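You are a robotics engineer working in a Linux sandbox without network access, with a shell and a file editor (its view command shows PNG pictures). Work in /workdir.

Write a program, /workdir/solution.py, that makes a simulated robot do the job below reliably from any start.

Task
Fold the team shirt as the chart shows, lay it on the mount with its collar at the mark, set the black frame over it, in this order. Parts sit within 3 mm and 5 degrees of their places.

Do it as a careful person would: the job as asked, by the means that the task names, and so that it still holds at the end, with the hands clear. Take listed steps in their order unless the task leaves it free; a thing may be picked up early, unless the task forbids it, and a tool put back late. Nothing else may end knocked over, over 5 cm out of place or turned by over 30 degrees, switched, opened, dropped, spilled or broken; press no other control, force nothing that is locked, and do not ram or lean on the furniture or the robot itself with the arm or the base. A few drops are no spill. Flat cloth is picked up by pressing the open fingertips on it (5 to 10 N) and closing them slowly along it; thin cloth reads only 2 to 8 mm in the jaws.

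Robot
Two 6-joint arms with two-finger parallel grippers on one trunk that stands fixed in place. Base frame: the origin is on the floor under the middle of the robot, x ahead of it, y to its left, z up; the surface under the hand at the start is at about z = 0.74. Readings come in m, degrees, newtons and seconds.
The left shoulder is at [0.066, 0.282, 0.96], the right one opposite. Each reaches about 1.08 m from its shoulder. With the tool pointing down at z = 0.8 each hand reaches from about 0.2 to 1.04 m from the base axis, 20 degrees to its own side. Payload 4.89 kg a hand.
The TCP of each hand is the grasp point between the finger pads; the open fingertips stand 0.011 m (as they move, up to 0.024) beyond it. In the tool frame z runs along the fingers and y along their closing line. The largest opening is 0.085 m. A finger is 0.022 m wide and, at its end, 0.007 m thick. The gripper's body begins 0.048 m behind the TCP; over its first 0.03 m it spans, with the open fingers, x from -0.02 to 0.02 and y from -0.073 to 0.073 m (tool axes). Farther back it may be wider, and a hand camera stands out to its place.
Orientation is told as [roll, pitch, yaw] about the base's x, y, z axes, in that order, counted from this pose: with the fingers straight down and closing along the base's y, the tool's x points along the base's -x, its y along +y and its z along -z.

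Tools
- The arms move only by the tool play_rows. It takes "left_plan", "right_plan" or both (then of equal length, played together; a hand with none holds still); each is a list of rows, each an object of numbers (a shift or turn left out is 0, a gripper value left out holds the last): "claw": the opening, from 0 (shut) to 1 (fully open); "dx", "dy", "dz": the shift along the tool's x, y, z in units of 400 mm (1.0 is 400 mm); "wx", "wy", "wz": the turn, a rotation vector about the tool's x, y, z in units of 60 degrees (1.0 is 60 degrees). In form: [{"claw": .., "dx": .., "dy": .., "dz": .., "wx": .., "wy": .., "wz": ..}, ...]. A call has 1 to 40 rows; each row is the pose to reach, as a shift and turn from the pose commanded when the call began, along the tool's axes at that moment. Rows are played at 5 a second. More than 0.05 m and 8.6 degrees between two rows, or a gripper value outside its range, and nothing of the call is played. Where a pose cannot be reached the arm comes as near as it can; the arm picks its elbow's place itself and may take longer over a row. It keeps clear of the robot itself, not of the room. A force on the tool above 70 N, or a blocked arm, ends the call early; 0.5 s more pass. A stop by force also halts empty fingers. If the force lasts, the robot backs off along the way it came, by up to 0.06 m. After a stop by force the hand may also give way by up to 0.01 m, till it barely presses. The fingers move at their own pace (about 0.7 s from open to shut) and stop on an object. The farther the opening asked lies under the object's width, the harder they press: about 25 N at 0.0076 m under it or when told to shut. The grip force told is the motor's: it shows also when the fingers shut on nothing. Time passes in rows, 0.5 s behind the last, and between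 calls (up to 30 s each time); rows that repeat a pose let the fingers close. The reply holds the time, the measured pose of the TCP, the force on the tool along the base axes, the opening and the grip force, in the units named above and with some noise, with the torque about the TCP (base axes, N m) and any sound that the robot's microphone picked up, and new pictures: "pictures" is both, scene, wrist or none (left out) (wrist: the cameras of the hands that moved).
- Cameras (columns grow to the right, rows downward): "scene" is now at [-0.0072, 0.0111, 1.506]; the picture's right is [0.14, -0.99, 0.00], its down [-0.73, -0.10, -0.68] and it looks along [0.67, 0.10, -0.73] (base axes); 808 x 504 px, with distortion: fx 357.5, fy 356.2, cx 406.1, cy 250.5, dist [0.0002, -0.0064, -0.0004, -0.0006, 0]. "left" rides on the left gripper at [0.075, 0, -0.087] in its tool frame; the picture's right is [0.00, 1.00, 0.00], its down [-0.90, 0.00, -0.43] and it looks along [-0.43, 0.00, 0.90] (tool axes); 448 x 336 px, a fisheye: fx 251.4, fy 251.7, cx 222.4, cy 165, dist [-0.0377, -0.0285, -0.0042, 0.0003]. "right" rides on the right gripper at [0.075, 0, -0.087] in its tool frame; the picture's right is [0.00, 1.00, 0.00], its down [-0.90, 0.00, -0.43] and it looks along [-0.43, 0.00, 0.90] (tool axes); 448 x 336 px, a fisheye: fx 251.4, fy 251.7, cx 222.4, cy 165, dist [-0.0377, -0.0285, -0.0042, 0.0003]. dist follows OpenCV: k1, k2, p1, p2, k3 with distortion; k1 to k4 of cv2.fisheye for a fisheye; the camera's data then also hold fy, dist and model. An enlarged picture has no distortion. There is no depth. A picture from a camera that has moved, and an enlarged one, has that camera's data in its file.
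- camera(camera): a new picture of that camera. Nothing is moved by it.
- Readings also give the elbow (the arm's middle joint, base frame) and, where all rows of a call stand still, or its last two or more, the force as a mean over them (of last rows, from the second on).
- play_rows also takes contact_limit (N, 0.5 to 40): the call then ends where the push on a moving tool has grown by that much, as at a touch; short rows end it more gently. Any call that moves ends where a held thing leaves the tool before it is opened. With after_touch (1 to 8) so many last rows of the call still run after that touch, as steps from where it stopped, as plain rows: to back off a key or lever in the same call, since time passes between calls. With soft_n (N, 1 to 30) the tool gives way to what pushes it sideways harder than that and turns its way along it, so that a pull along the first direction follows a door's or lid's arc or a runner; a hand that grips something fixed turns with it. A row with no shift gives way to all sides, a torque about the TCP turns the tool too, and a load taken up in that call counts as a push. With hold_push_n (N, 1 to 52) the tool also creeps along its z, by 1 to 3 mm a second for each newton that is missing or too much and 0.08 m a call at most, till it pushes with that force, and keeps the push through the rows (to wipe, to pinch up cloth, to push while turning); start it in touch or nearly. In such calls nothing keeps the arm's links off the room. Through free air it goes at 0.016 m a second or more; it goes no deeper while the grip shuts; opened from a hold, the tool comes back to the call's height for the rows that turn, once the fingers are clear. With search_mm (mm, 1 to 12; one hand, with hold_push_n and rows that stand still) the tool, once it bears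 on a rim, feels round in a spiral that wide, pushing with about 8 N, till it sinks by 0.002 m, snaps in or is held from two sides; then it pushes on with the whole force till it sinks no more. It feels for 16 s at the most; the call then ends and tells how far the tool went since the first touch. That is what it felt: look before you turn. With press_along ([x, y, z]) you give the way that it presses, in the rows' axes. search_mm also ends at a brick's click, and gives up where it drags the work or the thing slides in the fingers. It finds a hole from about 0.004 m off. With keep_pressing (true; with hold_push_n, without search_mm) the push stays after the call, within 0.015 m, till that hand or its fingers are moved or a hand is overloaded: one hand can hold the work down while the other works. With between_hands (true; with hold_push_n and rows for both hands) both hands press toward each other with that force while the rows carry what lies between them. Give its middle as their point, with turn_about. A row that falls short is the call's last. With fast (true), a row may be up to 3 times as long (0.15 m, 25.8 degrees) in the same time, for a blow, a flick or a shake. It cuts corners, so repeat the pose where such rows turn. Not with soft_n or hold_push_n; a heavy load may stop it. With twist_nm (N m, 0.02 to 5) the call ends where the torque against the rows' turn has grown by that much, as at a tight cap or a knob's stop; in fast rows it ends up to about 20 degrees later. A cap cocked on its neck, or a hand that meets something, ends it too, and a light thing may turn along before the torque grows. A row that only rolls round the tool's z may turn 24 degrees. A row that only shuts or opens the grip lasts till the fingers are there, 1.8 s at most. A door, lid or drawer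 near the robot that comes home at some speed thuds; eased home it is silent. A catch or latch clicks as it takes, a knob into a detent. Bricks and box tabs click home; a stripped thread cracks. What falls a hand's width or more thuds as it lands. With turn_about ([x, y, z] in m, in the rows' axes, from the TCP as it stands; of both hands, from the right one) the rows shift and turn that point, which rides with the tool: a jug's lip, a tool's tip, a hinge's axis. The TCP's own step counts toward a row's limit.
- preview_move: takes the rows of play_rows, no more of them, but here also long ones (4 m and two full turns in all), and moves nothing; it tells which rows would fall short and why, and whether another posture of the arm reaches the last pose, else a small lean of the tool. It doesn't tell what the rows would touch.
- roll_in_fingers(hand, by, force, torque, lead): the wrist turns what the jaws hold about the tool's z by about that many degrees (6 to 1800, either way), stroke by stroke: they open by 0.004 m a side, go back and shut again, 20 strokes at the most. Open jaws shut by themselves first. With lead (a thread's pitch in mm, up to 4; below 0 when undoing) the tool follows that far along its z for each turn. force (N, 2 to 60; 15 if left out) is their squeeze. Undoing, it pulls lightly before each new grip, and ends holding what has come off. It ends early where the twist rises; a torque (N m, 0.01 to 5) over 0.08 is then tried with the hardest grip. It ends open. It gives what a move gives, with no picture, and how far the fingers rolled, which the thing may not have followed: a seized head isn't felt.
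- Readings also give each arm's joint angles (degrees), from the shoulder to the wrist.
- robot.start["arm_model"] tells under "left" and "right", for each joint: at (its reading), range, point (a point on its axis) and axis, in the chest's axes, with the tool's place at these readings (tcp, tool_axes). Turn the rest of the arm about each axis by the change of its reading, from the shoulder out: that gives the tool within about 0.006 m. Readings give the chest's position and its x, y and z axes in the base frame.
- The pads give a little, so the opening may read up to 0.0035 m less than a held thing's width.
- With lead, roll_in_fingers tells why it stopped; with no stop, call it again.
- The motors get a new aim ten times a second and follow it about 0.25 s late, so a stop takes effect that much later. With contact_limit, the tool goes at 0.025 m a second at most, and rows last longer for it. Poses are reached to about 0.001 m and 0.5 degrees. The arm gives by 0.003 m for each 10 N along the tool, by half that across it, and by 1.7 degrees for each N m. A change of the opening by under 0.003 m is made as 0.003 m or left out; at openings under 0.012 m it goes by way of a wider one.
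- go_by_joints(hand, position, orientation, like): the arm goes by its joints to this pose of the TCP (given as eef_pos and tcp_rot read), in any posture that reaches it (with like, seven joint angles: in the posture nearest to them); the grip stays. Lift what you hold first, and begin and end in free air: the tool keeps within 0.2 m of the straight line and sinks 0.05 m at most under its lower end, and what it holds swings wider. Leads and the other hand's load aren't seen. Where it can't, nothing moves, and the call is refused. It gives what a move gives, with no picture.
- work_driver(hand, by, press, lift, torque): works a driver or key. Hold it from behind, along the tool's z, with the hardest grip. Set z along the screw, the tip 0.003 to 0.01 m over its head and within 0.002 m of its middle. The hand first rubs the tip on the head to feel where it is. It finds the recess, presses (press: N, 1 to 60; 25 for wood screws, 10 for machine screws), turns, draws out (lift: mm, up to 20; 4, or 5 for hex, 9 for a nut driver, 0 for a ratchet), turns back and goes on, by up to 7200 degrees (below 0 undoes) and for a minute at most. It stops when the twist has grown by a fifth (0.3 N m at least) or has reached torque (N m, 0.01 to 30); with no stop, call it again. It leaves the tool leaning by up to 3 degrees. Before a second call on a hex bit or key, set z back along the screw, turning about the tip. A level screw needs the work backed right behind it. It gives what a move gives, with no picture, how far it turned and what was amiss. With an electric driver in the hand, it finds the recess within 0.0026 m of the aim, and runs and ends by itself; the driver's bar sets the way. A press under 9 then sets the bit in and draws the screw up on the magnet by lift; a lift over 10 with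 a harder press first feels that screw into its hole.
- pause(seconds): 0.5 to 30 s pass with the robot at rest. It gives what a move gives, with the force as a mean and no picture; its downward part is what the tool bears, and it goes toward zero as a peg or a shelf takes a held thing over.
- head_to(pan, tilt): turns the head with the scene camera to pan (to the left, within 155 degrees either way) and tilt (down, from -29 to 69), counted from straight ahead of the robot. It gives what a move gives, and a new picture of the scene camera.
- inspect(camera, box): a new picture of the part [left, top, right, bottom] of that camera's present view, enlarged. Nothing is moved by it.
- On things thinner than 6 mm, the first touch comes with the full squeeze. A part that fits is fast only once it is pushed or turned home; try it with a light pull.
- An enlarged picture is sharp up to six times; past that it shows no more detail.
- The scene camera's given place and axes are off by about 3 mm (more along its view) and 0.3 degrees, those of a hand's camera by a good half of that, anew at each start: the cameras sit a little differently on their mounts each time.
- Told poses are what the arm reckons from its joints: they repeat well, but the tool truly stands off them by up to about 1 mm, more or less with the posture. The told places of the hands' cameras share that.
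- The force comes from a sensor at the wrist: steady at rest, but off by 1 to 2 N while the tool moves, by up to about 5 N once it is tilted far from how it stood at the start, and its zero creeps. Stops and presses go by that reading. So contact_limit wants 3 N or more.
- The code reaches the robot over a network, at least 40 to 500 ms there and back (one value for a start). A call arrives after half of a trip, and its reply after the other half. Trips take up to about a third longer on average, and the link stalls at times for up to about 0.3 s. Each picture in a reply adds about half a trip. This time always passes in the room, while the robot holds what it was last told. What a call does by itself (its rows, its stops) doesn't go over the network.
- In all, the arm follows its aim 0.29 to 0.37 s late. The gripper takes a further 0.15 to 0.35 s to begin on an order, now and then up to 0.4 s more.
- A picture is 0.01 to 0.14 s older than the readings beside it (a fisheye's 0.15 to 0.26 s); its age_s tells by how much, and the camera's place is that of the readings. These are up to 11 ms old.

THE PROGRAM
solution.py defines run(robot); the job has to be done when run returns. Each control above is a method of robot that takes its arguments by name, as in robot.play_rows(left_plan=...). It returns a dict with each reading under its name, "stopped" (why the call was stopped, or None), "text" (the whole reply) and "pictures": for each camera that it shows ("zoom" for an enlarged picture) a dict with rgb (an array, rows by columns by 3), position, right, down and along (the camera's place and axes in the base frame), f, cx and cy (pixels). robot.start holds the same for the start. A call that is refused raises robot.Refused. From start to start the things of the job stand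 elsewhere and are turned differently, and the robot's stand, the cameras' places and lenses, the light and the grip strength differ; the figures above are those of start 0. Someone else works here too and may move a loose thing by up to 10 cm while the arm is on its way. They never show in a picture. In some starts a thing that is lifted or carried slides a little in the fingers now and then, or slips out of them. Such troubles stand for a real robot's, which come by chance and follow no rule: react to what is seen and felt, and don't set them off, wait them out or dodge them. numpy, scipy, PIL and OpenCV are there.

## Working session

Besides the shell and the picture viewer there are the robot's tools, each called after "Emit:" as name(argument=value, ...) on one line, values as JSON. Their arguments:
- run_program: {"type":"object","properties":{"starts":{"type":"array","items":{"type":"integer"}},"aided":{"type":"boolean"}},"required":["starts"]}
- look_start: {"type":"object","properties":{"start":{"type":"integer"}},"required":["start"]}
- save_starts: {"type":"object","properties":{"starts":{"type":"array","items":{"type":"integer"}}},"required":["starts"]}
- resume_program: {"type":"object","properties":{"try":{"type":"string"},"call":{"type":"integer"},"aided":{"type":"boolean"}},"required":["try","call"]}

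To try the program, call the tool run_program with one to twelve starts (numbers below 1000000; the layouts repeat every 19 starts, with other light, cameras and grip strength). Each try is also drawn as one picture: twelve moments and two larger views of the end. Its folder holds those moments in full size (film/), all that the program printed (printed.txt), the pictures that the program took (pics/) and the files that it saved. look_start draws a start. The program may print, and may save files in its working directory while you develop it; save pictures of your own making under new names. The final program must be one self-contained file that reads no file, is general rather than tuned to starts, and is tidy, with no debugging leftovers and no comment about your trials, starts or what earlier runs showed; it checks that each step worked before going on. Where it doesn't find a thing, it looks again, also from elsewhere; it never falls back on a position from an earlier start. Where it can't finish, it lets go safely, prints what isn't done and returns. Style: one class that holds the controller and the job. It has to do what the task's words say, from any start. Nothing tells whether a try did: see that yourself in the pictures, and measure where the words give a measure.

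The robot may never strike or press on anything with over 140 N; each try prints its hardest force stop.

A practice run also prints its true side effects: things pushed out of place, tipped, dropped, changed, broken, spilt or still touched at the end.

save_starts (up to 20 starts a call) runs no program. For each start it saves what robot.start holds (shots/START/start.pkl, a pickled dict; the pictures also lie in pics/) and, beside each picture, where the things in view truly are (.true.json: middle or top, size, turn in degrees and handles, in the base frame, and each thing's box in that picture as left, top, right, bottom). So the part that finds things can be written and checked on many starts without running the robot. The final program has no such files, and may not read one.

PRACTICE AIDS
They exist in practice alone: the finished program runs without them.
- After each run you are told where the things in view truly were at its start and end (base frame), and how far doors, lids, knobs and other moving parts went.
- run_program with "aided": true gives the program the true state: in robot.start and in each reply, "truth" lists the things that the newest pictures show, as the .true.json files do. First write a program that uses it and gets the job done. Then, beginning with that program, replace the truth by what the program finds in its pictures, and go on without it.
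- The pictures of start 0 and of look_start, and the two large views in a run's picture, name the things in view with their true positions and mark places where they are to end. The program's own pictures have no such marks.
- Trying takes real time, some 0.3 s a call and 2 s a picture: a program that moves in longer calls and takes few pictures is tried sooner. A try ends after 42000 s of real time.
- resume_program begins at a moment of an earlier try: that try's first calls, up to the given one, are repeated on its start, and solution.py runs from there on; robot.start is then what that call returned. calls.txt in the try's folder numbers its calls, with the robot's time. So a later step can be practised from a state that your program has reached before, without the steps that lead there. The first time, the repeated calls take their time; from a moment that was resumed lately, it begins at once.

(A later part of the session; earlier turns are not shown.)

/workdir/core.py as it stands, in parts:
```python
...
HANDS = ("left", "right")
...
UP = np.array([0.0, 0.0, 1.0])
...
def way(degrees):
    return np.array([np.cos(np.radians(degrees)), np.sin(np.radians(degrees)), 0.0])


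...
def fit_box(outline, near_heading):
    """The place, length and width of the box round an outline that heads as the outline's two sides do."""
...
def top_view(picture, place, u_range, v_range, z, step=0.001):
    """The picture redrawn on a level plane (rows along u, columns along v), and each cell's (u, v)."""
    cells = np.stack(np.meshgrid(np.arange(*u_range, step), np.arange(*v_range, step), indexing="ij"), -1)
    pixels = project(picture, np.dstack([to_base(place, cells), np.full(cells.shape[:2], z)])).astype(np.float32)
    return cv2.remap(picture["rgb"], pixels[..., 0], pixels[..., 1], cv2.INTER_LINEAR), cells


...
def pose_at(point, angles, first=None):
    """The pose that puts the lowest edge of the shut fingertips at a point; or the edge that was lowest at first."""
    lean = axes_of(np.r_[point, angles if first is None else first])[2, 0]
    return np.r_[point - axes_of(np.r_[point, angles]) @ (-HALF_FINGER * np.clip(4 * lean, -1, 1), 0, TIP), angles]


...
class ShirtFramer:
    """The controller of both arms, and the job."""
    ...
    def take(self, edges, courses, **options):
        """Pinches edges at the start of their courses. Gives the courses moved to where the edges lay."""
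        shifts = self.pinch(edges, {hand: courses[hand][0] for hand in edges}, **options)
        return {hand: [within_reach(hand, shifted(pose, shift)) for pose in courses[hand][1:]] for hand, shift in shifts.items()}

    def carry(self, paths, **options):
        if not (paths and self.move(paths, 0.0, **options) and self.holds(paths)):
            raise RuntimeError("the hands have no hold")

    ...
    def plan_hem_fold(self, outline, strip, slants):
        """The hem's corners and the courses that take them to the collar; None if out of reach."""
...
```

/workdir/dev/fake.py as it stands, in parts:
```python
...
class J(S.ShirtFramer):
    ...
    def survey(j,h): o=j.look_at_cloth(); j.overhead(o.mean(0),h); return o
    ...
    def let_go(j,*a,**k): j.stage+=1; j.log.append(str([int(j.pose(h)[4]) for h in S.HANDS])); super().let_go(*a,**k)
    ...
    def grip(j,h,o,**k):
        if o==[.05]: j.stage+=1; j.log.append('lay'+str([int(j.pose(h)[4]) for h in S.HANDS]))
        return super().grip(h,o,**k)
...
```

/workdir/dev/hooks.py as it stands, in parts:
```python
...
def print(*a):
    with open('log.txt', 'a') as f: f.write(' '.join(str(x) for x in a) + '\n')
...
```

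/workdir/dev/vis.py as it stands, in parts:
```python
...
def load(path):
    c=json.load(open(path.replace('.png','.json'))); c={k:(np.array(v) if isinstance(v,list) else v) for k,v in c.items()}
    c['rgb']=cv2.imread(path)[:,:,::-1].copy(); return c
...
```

View /tmp/m.png

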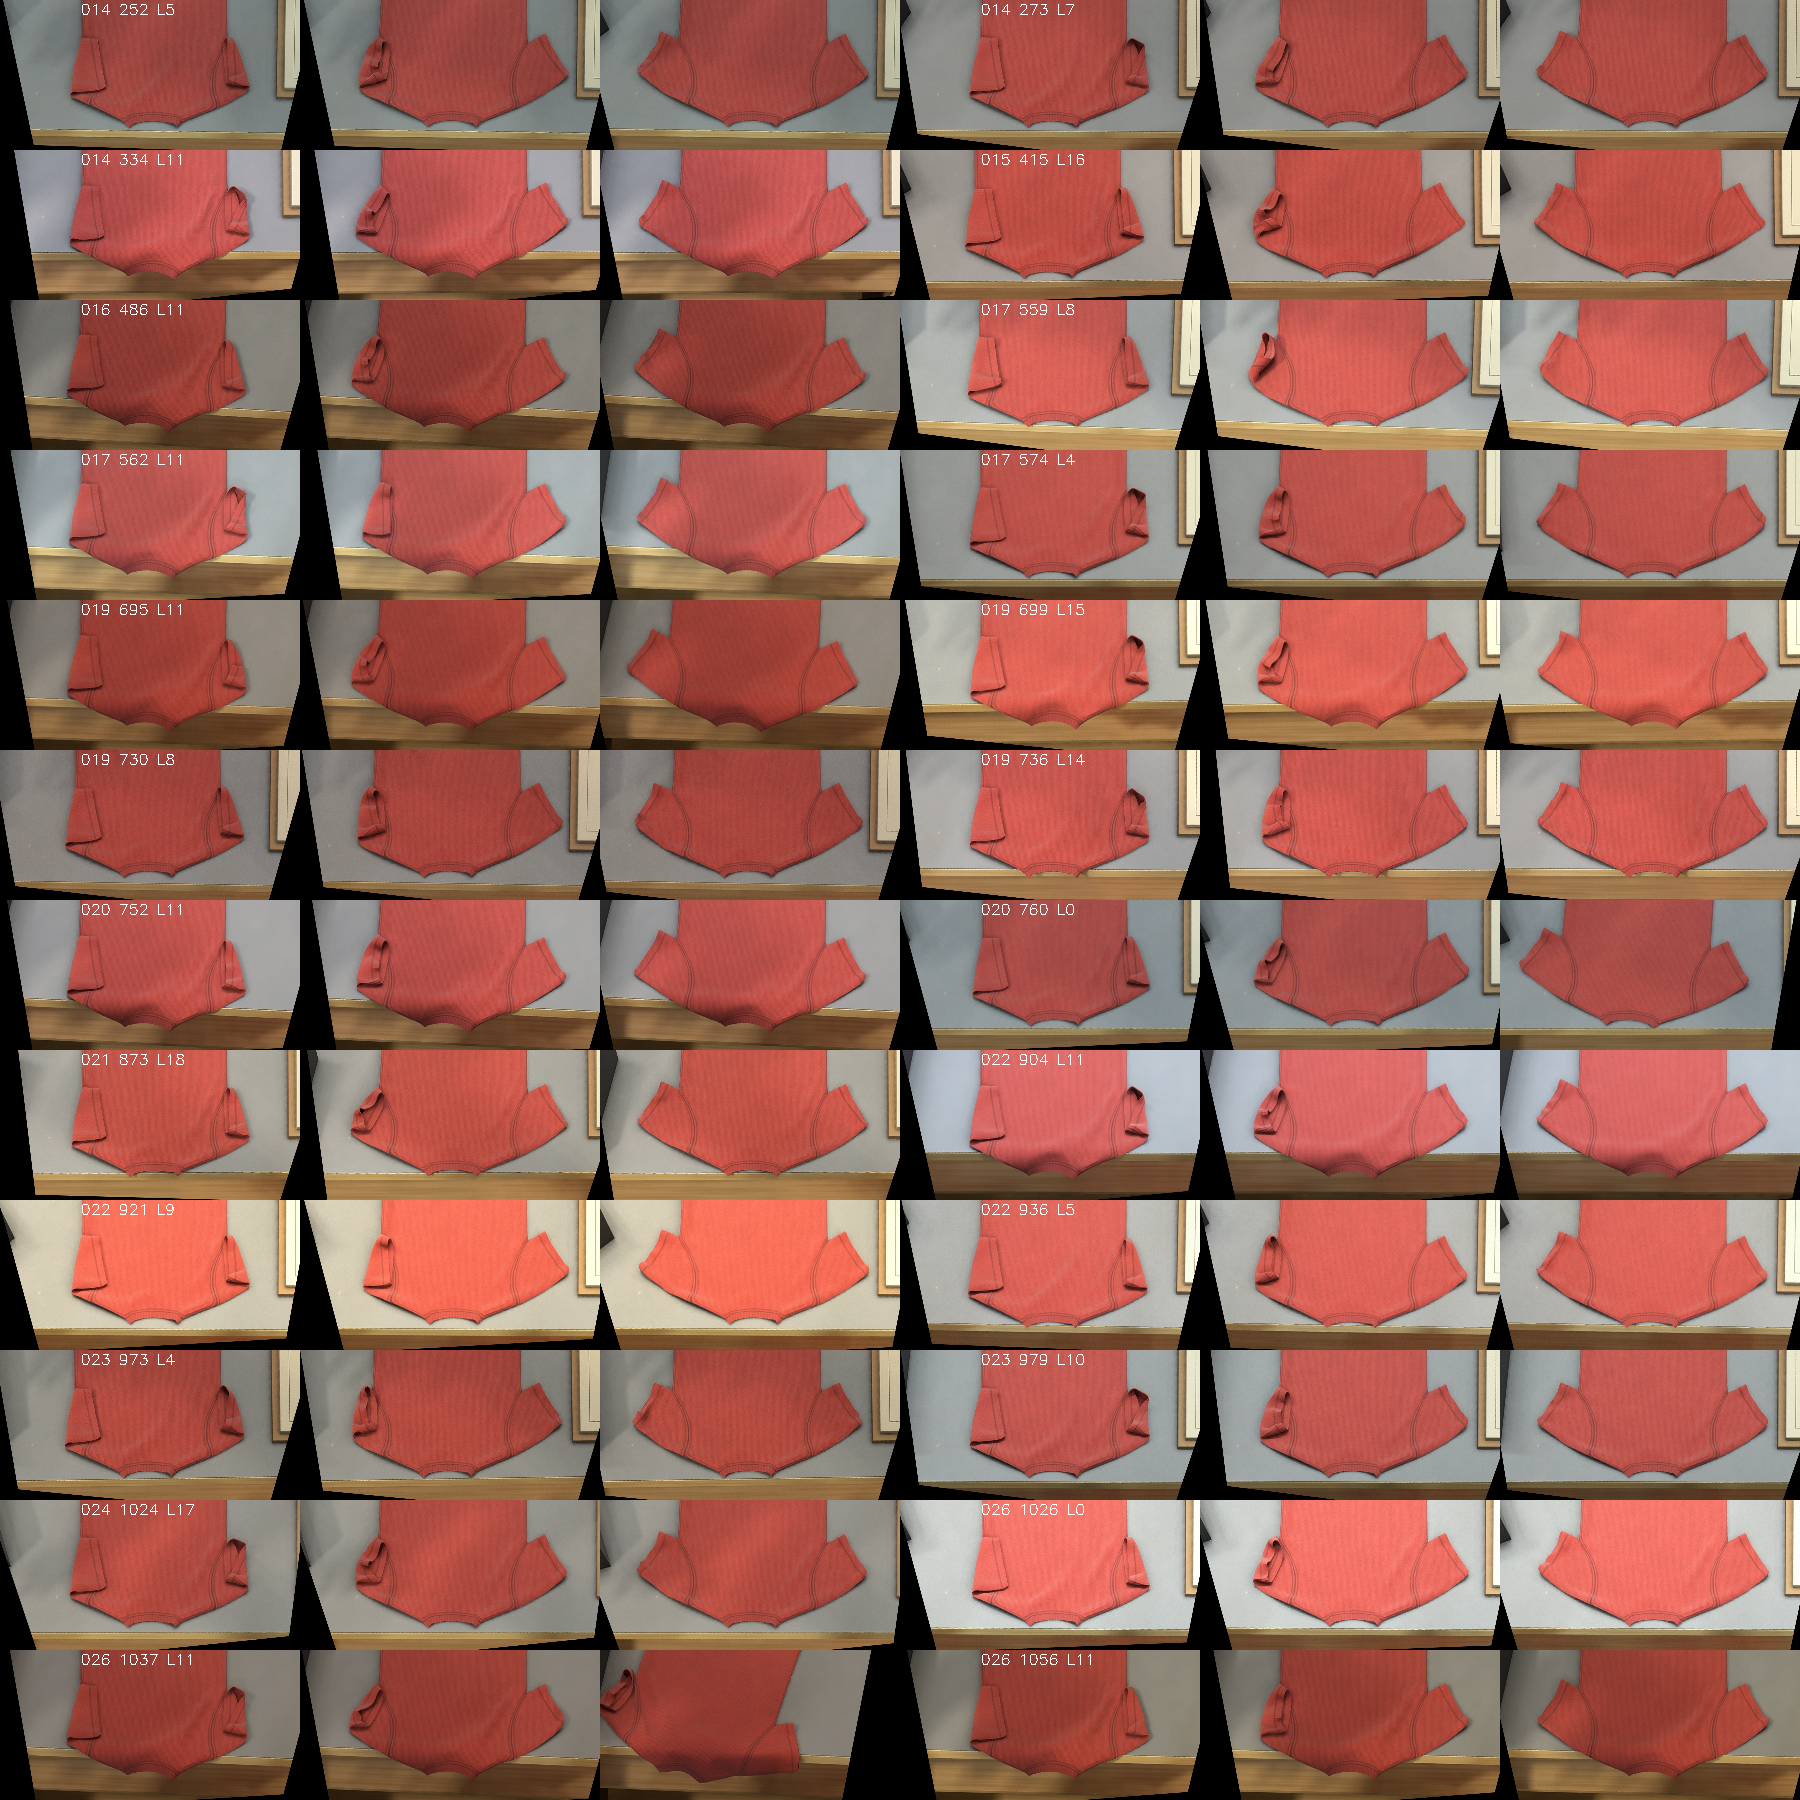

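```bash
cd /workdir && for d in 019_start707 024_start1004 024_start999; do echo == $d; grep -B7 "no hold" dev/keep/$d/log.txt | grep -E "press_and|carry" | sed -e 's/wall=[0-9]*//' -e 's/ODD \[.*\] |/ODD |/' | cut -c1-250; done; python3 - <<'E'
import glob,re,ast,numpy as np
for d in sorted(glob.glob('/workdir/dev/keep/0[12]*')):
    try: L=open(d+'/log.txt').readlines()
    except: continue
    seen={}; acts=[]; 
    for l in L:
        m=re.match(r'#(\d+) \w+ (\S+)',l)
        if m: acts.append(m[2])
        if 'THING' in l:
            try: n,c,y,t=ast.literal_eval(l.split('THING')[1].strip())
            except: continue
            if n in seen and np.linalg.norm(np.subtract(c,seen[n][0]))>.02:
                a=' '.join(acts[seen[n][1]:])
                if not re.search('push_mount|drag_frame|carry_frame',a): print(d[-13:],n,np.subtract(c,seen[n][0]).round(3),acts[-1])
            seen[n]=(c,len(acts))
E
grep -c "missed the frame" dev/keep/02*/log.txt dev/keep/02*/printed.txt | grep -v ":0"
```

```text
== 019_start707
#85 play_rows grip<press_and_shut<pinch<take t=184.6  | l [0.92,0.1747,0.7687] r[0.0,-0.1,-69.6] F[-2.0,0.0,7.5] w0.004 g9.2
#86 play_rows grip<press_and_shut<pinch<take t=191.3  | r [0.9348,0.0162,0.769] r[-0.1,-32.3,80.5] F[-1.2,0.5,7.4] w0.0 g0.7
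== 024_start1004
#186 play_rows travel<clasp<carry_frame<set_frame t=469.0  | l [0.6694,0.2871,0.8763] r[0.2,0.0,28.6] F[0.4,0.6,-0.1] w0.0448 g0.1 | r [0.699,-0.0158,0.8755] r[0.1,0.4,28.6] F[-0.6,0.9,0.5] w0.0451 g0.1
#187 play_rows clasp<carry_frame<set_frame<attempt t=471.6  | l [0.6693,0.288,0.8312] r[0.1,-0.1,28.6] F[0.5,0.3,-0.2] w0.0448 g0.0
#188 play_rows clasp<carry_frame<set_frame<attempt t=474.2  | r [0.6986,-0.0153,0.8308] r[-0.1,0.0,28.5] F[-0.1,0.7,0.5] w0.0451 g0.1
#189 play_rows grip<clasp<carry_frame<set_frame t=476.0  | l [0.6693,0.2879,0.831] r[-0.1,-0.1,28.7] F[0.8,-0.3,0.0] w0.0129 g31.0 | r [0.6982,-0.0151,0.8309] r[-0.1,-0.1,28.7] F[-1.5,1.3,0.6] w0.0129 g30.8
#190 play_rows carry<carry_frame<set_frame<attempt t=477.7  STOP stopped in row 6 (right hand): the held thing left the tool; the commanded pose is now the measured one ODD | l [0.6452,0.2335,0.903] r[0.2,-0.3,37.0] F[0.0,0.3,-4.3] w0.0148 g31.2 | r 
== 024_start999
#62 play_rows carry<fold_side<fold_left_side<attempt t=120.9  | l [0.6482,0.0298,0.8233] r[-20.7,0.2,-2.2] F[0.4,0.4,-0.4] w0.002 g39.9
#67 play_rows grip<press_and_shut<pinch<take t=132.1  | r [0.9601,0.0121,0.7671] r[-0.1,-32.3,-4.6] F[-1.4,-2.3,6.7] w0.002 g40.1
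#68 play_rows carry<fold_side<fold_left_side<attempt t=133.2  ODD | l [0.6464,-0.0151,0.8309] r[-22.0,-0.2,-4.6] F[0.7,0.2,0.5] w0.002 g39.6 | r [0.9593,-0.0092,0.8044] r[0.2,-28.2,-4.6] F[-0.6,-0.8,-0.5] w0.002 g40.1
dev/keep/021_start819/log.txt:1
dev/keep/022_start954/log.txt:1
dev/keep/026_start1044/printed.txt:1
```

```bash
cd /workdir && grep "^#68 " dev/keep/024_start999/log.txt | cut -c1-330; grep -E "^#(59|60|61|63|64|65|66) |SHIRT" dev/keep/024_start999/log.txt | sed -e 's/wall=[0-9]*//' -e 's/ F\[[^]]*\]//g' | cut -c1-150 | head -14; grep -E "^#19[0-9] " dev/keep/024_start1004/log.txt | sed -e 's/wall=[0-9]*//' -e 's/STOP[^|]*/STOP/' | cut -c1-240 | head -5
cat > dev/x15.py <<'E'
def dev(robot):
    global HEM_MARGIN
    j=ShirtFramer(robot); j.bench=np.array([.49,.02,6.])
    ps=ShirtFramer.press_and_shut
    def press_and_shut(self,hands,opening):
        self.grip(hands,[opening],pictures='wrist'); ps(self,hands,opening); self.grip(hands,[0.0],pictures='wrist')
    ShirtFramer.press_and_shut=press_and_shut
    for margin,kw in ((.015,{}),(.015,dict(opening=.04,inset=.019)),(.025,{})):
        HEM_MARGIN=margin
        outline=j.survey(.008); strip,size=fit_box(outline,6)
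        paths=j.take(*j.plan_hem_fold(outline,strip,(0,15,30,45)),height=.006,**kw)
        print('NOTE',margin,kw,bool(paths))
        if paths:
            j.carry(paths); j.let_go(HANDS, -0.048 * way(strip[2]) - 0.009 * UP); fit_box(j.survey(.012),6); break
E
./mk x15
```

```text
#68 play_rows carry<fold_side<fold_left_side<attempt t=133.2 wall=845 ODD ['left hand out of reach,approached as far as the arm can:row 2 (row 2: the arm would meet the other arm; short by 0.033 m and 2.0 degrees'] | l [0.6464,-0.0151,0.8309] r[-22.0,-0.2,-4.6] F[0.7,0.2,0.5] w0.002 g39.6 | r [0.9593,-0.0092,0.8044] r[0.2,-28.2,
   SHIRT [ 0.6075 -0.188  -2.6151] 1.0
   SHIRT [  0.9693  -0.1442 175.5699] 0.96
   SHIRT [  0.9693  -0.1443 175.5824] 0.96
   SHIRT [  0.9694  -0.1442 175.6404] 0.96
   SHIRT [  0.9694  -0.1441 175.5982] 0.96
#59 play_rows grip<pinch<take<fold_side t=115.7  | l [0.6624,0.1422,0.8195] r[0.0,0.0,8.9] w0.0281 g0.1
#60 play_rows pinch<take<fold_side<fold_left_side t=116.8  | l [0.6578,0.133,0.7719] r[0.0,0.0,8.4] w0.0281 g0.2
#61 play_rows grip<press_and_shut<pinch<take t=119.3  | l [0.6583,0.132,0.7668] r[-0.4,-0.3,8.4] w0.002 g39.8
#63 play_rows travel<park<pinch<take t=122.2  | r [0.4002,-0.5597,1.0599] r[0.0,0.1,-4.3] w0.0399 g0.1
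#64 play_rows travel<pinch<take<fold_side t=127.7  | r [0.969,0.0211,0.8236] r[0.0,-32.3,-4.1] w0.0281 g0.0
#65 play_rows grip<pinch<take<fold_side t=128.6  | r [0.969,0.0207,0.8235] r[0.0,-32.3,-4.1] w0.0281 g0.0
#66 play_rows pinch<take<fold_side<fold_left_side t=129.7  | r [0.9595,0.0121,0.7743] r[0.0,-31.8,-4.6] w0.0281 g0.1
   SHIRT [  0.9717  -0.1369 175.9116] 0.73
   SHIRT [  0.9644  -0.1138 177.4307] 0.54
#190 play_rows carry<carry_frame<set_frame<attempt t=477.7  STOP| l [0.6452,0.2335,0.903] r[0.2,-0.3,37.0] F[0.0,0.3,-4.3] w0.0148 g31.2 | r [0.7169,-0.062,0.9029] r[-0.1,-0.2,37.0] F[-0.3,0.8,0.3] w0.0 g18.4
#191 play_rows set_down<attempt<work<dev t=481.3  STOP| l [0.6451,0.2347,0.8416] r[0.0,-0.2,37.1] F[0.8,1.2,-3.5] w0.0129 g31.5
#192 play_rows grip<let_go<set_down<attempt t=482.9  | l [0.6452,0.2331,0.8421] r[0.0,-0.2,37.1] F[0.5,-0.4,0.0] w0.0448 g0.0
#193 play_rows let_go<set_down<attempt<work t=484.5  | l [0.6451,0.2334,0.8821] r[-0.1,-0.3,37.1] F[0.6,0.2,-0.9] w0.0448 g0.1
#194 play_rows travel<park<views<look_for t=488.5  | l [0.4009,0.559,1.0619] r[0.3,0.2,0.0] F[0.7,0.3,-0.6] w0.0448 g0.0 | r [0.3999,-0.5604,1.0589] r[0.1,-0.1,0.2] F[0.1,1.0,0.4] w0.0 g17.6
```

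Emit:
resume_program(try="026_start1040", call=72, aided=true)

```text
start 1040: the program ran to its end; ended at 334 s after 65 calls; force stops 0; side effects: none; picture: runs/027_start1040/film.png
truly, at the start (base frame, m): red team shirt middle [0.776, 0.06, 0.742], its own corners (two of the hem, then the upper outer ends) [[0.52, 0.187, 0.742], [0.574, -0.141, 0.742], [0.93, -0.17, 0.743], [0.848, 0.328, 0.743]], the middle of its top edge [0.976, 0.093, 0.742], 100% lying open; black box frame middle [0.722, 0.523, 0.78], turned 163.0 degrees; shirt mount middle [0.769, -0.373, 0.748], turned -84.0 degrees
truly, at the end (base frame, m): red team shirt middle [0.667, 0.031, 0.753], its own corners (two of the hem, then the upper outer ends) [[0.575, 0.045, 0.751], [0.618, -0.033, 0.752], [0.63, 0.084, 0.755], [0.642, -0.003, 0.75]], the middle of its top edge [0.541, 0.022, 0.742], 29% lying open; black box frame middle [0.722, 0.523, 0.78], turned 163.0 degrees
```

```bash
cd /workdir && grep -E "press_and|NOTE|FIT|Error| pinch<take" runs/027_start1040/log.txt | grep -v "grip<press_and_shut<pinch" | sed -e 's/wall=[0-9]*//' -e 's/play_rows //' | cut -c1-230; python3 - <<'E'
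import sys,glob,json; sys.path[:0]=['/workdir','/workdir/dev']
from core import *
import vis
fs=sorted(glob.glob('runs/027_start1040/pics/*_right.png'))
low=[f for f in fs if json.load(open(f[:-3]+'json'))['position'][2]<1.0]
hi=[f for f in fs if f not in low]
print(low)
ims=[cv2.imread(f)[60:300,70:370] for f in low]
ims.append(top_view(vis.load(hi[-1]),(.65,.03,6),(-.14,.1),(-.15,.15),.752)[0][:240,:300][::-1,::-1,::-1])
while len(ims)%5: ims.append(ims[0]*0)
cv2.imwrite('/tmp/m.png',np.vstack([np.hstack(ims[i:i+5]) for i in range(0,len(ims),5)]))
E
```

```text
   FIT [0.7336 0.028  4.8397] [0.4512 0.177 ]
#12 pinch<take<dev<run t=190.0  | l [0.94,0.1213,0.7776] r[0.3,-8.0,-70.0] F[-0.1,0.2,1.1] w0.0281 g0.0 | r [0.9493,-0.0375,0.779] r[0.2,-27.8,79.9] F[0.2,0.4,2.4] w0.0281 g0.0
#14 grip<press_and_shut<press_and_shut<pinch t=193.7  | l [0.9402,0.1211,0.7686] r[0.3,-8.2,-70.1] F[-1.1,-1.3,6.1] w0.0026 g21.6
#15 grip<press_and_shut<press_and_shut<pinch t=196.1  | r [0.9489,-0.038,0.7705] r[0.2,-27.8,79.9] F[-0.4,0.7,2.1] w0.0 g17.4
NOTE 0.015 {} False
   FIT [0.7422 0.031  4.3271] [0.4454 0.1773]
#31 pinch<take<dev<run t=243.0  | l [0.9307,0.1216,0.7769] r[0.0,-8.2,-70.9] F[0.1,-0.2,-0.4] w0.0396 g0.1 | r [0.9466,-0.0354,0.7781] r[0.1,-28.0,79.4] F[0.1,0.4,2.0] w0.0399 g0.1
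#33 grip<press_and_shut<press_and_shut<pinch t=246.9  | l [0.9308,0.121,0.7687] r[0.1,-7.9,-70.9] F[-2.0,-0.2,8.2] w0.0036 g21.3
#34 grip<press_and_shut<press_and_shut<pinch t=249.5  | r [0.9467,-0.0358,0.7702] r[0.1,-27.9,79.4] F[-0.9,0.7,2.3] w0.0 g18.3
NOTE 0.015 {'opening': 0.04, 'inset': 0.019} False
   FIT [0.7545 0.0364 4.1433] [0.4454 0.1779]
#50 pinch<take<dev<run t=294.0  | l [0.9442,0.1149,0.7773] r[-0.1,-8.3,-71.0] F[-0.4,0.0,0.8] w0.0277 g0.1 | r [0.9643,-0.0219,0.779] r[0.0,-32.0,71.5] F[-0.7,0.5,2.9] w0.0281 g0.1
#52 grip<press_and_shut<press_and_shut<pinch t=297.6  | l [0.9438,0.1146,0.7696] r[-0.1,-8.3,-71.0] F[-1.2,-0.1,5.6] w0.0033 g21.5
#53 grip<press_and_shut<press_and_shut<pinch t=304.4  | r [0.9643,-0.0219,0.7686] r[0.0,-32.0,71.6] F[-0.2,1.1,6.2] w0.0023 g2.6
NOTE 0.025 {} True
   FIT [0.6493 0.0298 4.5424] [0.2419 0.1925]
['runs/027_start1040/pics/106_right.png', 'runs/027_start1040/pics/108_right.png', 'runs/027_start1040/pics/111_right.png', 'runs/027_start1040/pics/128_right.png', 'runs/027_start1040/pics/130_right.png', 'runs/027_start1040/pics/133_right.png', 'runs/027_start1040/pics/149_right.png', 'runs/027_start1040/pics/152_right.png', 'runs/027_start1040/pics/155_right.png']
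```

View /tmp/m.png

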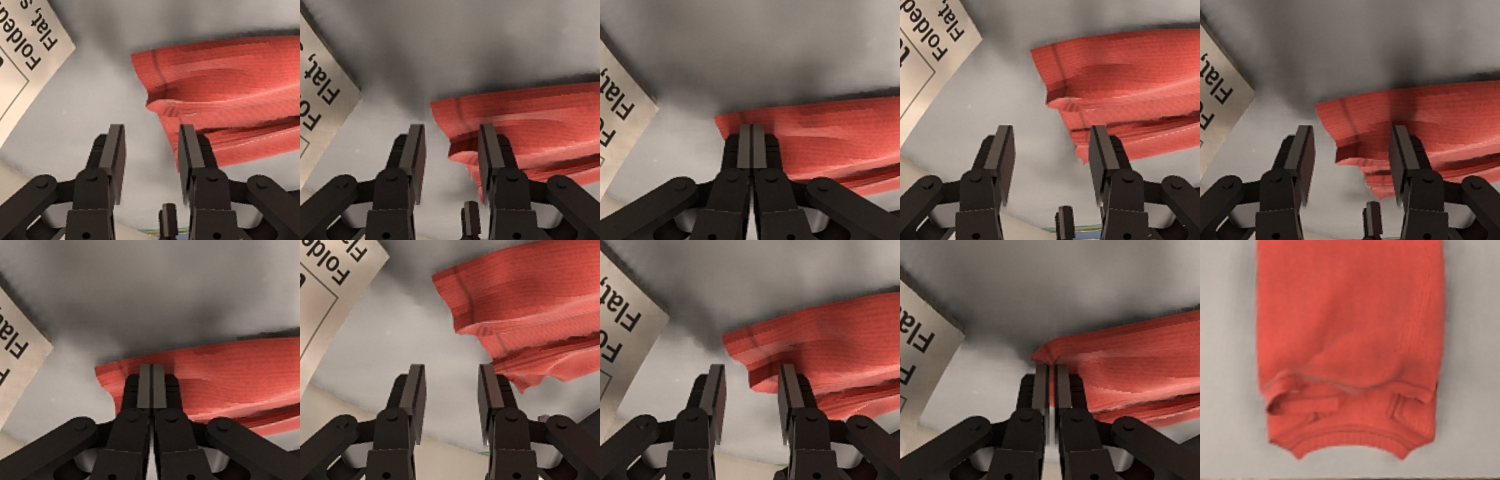

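```bash
cd /workdir && python3 - <<'E'
import glob,re,sys,numpy as np
sys.path.insert(0,'/workdir')
from core import *
R={}
for d in sorted(glob.glob('/workdir/dev/keep/0[12][01249]_*')):
    if d.split('/')[-1]<'019': continue
    L=[l for l in open(d+'/log.txt') if l[0]=='#']
    for i,l in enumerate(L):
        if 'press_and_shut' in l:
            k=next((m[1] for x in L[i:i+12] for m in [re.search(r'(fold_hem|fold_side|turn_face)',x)] if m),'?')
            dt=float(re.search(r't=([\d.]+)',l)[1])-float(re.search(r't=([\d.]+)',L[i-1])[1])
            for h,p,rot,F,w,g in re.findall(r'\| ([lr]) (\[[^]]*\]) r(\[[^]]*\]) F(\[[^]]*\]) w([\d.]+) g([\d.]+)',l):
                p,rot,F=map(eval,(p,rot,F)); tip=p[2]-pose_at(np.zeros(3),rot)[2]-.74
                R.setdefault((k,h,rot[1]<-14),[]).append((F[2],1000*tip,dt,1000*float(w),float(g)))
for k,v in sorted(R.items()):
    v=np.array(v); print(k,len(v),'Fz',np.percentile(v[:,0],[0,10,50,90]).round(1),'tip',np.percentile(v[:,1],[10,50,90,100]).round(1),'slow',(v[:,2]>4).sum(),'w',np.percentile(v[:,3],[0,10,50,100]).round(1),'g<14',(v[:,4]<14).sum())
E
grep -E "^#5[3-7] " runs/027_start1040/log.txt | sed -e 's/wall=[0-9]*//' | cut -c1-230
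```

```text
('fold_hem', 'l', False) 29 Fz [5.9 6.4 6.9 7.9] tip [3.1 3.9 4.7 5.2] slow 2 w [2.1 2.3 2.7 4. ] g<14 2
('fold_hem', 'l', True) 32 Fz [5.3 5.8 6.9 7.7] tip [2.  3.  3.9 4.9] slow 0 w [1.6 1.9 2.4 3.5] g<14 0
('fold_hem', 'r', False) 26 Fz [5.5 6.  6.8 7.6] tip [3.4 3.9 4.4 5.3] slow 8 w [2.2 2.4 2.9 6.1] g<14 5
('fold_hem', 'r', True) 35 Fz [5.8 6.3 7.1 7.7] tip [2.2 3.  3.9 5.9] slow 12 w [0.  2.1 2.8 5.2] g<14 10
('fold_side', 'l', False) 114 Fz [5.3 6.2 7.  7.7] tip [1.5 2.2 2.9 4. ] slow 35 w [1.9 2.1 2.4 5.6] g<14 28
('fold_side', 'l', True) 7 Fz [6.2 6.3 7.2 7.6] tip [1.  1.5 2.1 2.2] slow 3 w [1.9 1.9 2.4 3.5] g<14 2
('fold_side', 'r', False) 105 Fz [5.2 6.1 6.9 7.7] tip [1.7 2.2 2.8 3.4] slow 40 w [1.7 2.2 2.6 4.5] g<14 29
('fold_side', 'r', True) 16 Fz [6.2 6.4 6.8 7.5] tip [0.7 1.3 1.9 3.6] slow 0 w [1.5 1.8 2.  2.5] g<14 0
('turn_face', 'l', False) 60 Fz [5.  6.6 6.9 7.6] tip [1.5 1.9 2.4 2.6] slow 19 w [1.6 2.  3.1 5.3] g<14 6
('turn_face', 'r', False) 60 Fz [5.2 6.5 7.  8. ] tip [1.5 1.9 2.2 2.9] slow 19 w [2.  2.3 2.7 4.4] g<14 5
#53 play_rows grip<press_and_shut<press_and_shut<pinch t=304.4  | r [0.9643,-0.0219,0.7686] r[0.0,-32.0,71.6] F[-0.2,1.1,6.2] w0.0023 g2.6
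#54 play_rows grip<press_and_shut<pinch<take t=305.3  | l [0.9437,0.1146,0.7696] r[-0.1,-8.3,-71.0] F[-0.8,-0.1,5.8] w0.0033 g21.7 | r [0.9643,-0.0219,0.7686] r[-0.1,-32.0,71.6] F[-0.5,1.0,6.2] w0.0023 g2.8
#55 play_rows carry<dev<run<<module> t=309.3  | l [0.6063,0.0863,0.782] r[0.0,0.2,-100.7] F[0.4,0.4,1.4] w0.0033 g21.7 | r [0.6019,-0.0325,0.7852] r[0.0,-0.1,101.0] F[0.7,0.5,0.4] w0.002 g2.7
#56 play_rows grip<let_go<dev<run t=310.9  | l [0.6062,0.0864,0.7821] r[0.0,0.2,-100.7] F[0.4,0.5,0.8] w0.0281 g0.0 | r [0.6022,-0.0326,0.7843] r[0.1,-0.1,101.0] F[0.3,0.1,0.2] w0.0281 g0.0
#57 play_rows let_go<dev<run<<module> t=312.8  | l [0.5581,0.0824,0.8133] r[0.0,0.1,-100.7] F[0.2,0.0,-0.4] w0.0281 g0.0 | r [0.5543,-0.0359,0.8157] r[0.0,-0.1,101.0] F[0.0,0.4,-0.1] w0.0281 g0.1
```

```bash
cd /workdir && python3 - <<'E'
import glob,re,sys,numpy as np
for d in sorted(glob.glob('/workdir/dev/keep/0[12]*')):
    if d.split('/')[-1]<'017': continue
    try: L=open(d+'/log.txt').readlines()
    except: continue
    st=int(d.split('start')[1]); sh=None
    for name,hand in (('left','l'),('right','r')):
        C=[(i,l) for i,l in enumerate(L) if f'carry<fold_side<fold_{name}' in l]
        if not C: continue
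        sh=[l for l in L[:C[0][0]] if 'SHIRT' in l][-1].strip()
        swapped=f'| {hand} ' in C[0][1]
        if swapped or (st%19==11 and name=='left') or any('ODD' in l for _,l in C):
            print(d[-13:],'L%d'%(st%19),name,'SWAP' if swapped else '',sh[6:],len(C),re.findall(r'row \d+: ([^;]*;[^a]*)',''.join(l for _,l in C)), [re.findall(r'\| ([lr] \[[^]]*\] r\[[^]]*\])',l) for l in (C[0][1],L[C[1][0]-1])] if swapped else '')
E
python3 - <<'E'
import glob,json
for s in ('023_start980','026_start1056'):
    print([f.split('/')[-1][:-4] for f in sorted(glob.glob(f'/workdir/dev/keep/{s}/pics/*t.png'))][4:14])
E
```

```text
/019_start695 L11 left  [  0.9563  -0.1246 174.3215] 0.68 2 [] 
/020_start752 L11 left  [  0.9611  -0.1395 176.9246] 0.73 2 [] 
/020_start809 L11 left SWAP [  0.9649  -0.1392 174.3414] 0.87 2 [] [['l [0.6509,0.0324,0.8226] r[-20.8,0.3,-2.6]'], ['r [0.9751,0.0064,0.7672] r[-0.2,-32.2,-5.9]']]
/021_start828 L11 left SWAP [  0.9656  -0.1458 174.114 ] 0.98 2 [] [['l [0.6509,0.032,0.824] r[-21.0,0.2,-3.7]'], ['r [0.9708,0.0101,0.7667] r[-0.3,-32.4,-5.8]']]
/021_start847 L11 left  [  0.9443  -0.1303 177.5381] 0.59 2 [] 
/022_start904 L11 left  [  0.9573  -0.1388 174.6677] 0.75 2 [] 
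/022_start961 L11 left  [  0.9527  -0.1334 177.9108] 0.71 2 [] 
/024_start999 L11 left SWAP [  0.9694  -0.1441 175.5982] 0.96 4 ['the arm would meet the other arm; short by 0.033 m '] [['l [0.6482,0.0298,0.8233] r[-20.7,0.2,-2.2]'], ['r [0.9601,0.0121,0.7671] r[-0.1,-32.3,-4.6]']]
['042_left', '042_right', '071_left', '078_right', '094_left', '102_right', '117_right', '120_right', '132_right', '135_right']
['042_left', '042_right', '073_left', '081_right', '096_left', '104_right', '119_right', '122_right', '134_right', '137_right']
```

```bash
cd /workdir && python3 - <<'E'
import sys; sys.path[:0]=['/workdir','/workdir/dev']
from core import *
import vis
ims=[]
for n in ('013_left','016_left','037_scene'):
    p=vis.load(f'dev/keep/026_start1037/pics/{n}.png')
    v=top_view(p,(0.85,.42,0),(-.3,.3),(-.3,.3),.742,.0015)[0][::-1,::-1,::-1][:400,:400].copy()
    for y in (.4,.5,.6): c=int((.72-y)/.0015); cv2.line(v,(c,0),(c,399),(255,0,0),1); cv2.putText(v,str(y),(c+2,12),0,.4,(255,0,0))
    ims.append(v)
cv2.imwrite('/tmp/m.png',np.hstack(ims))
E
```

```text
(no output)
```

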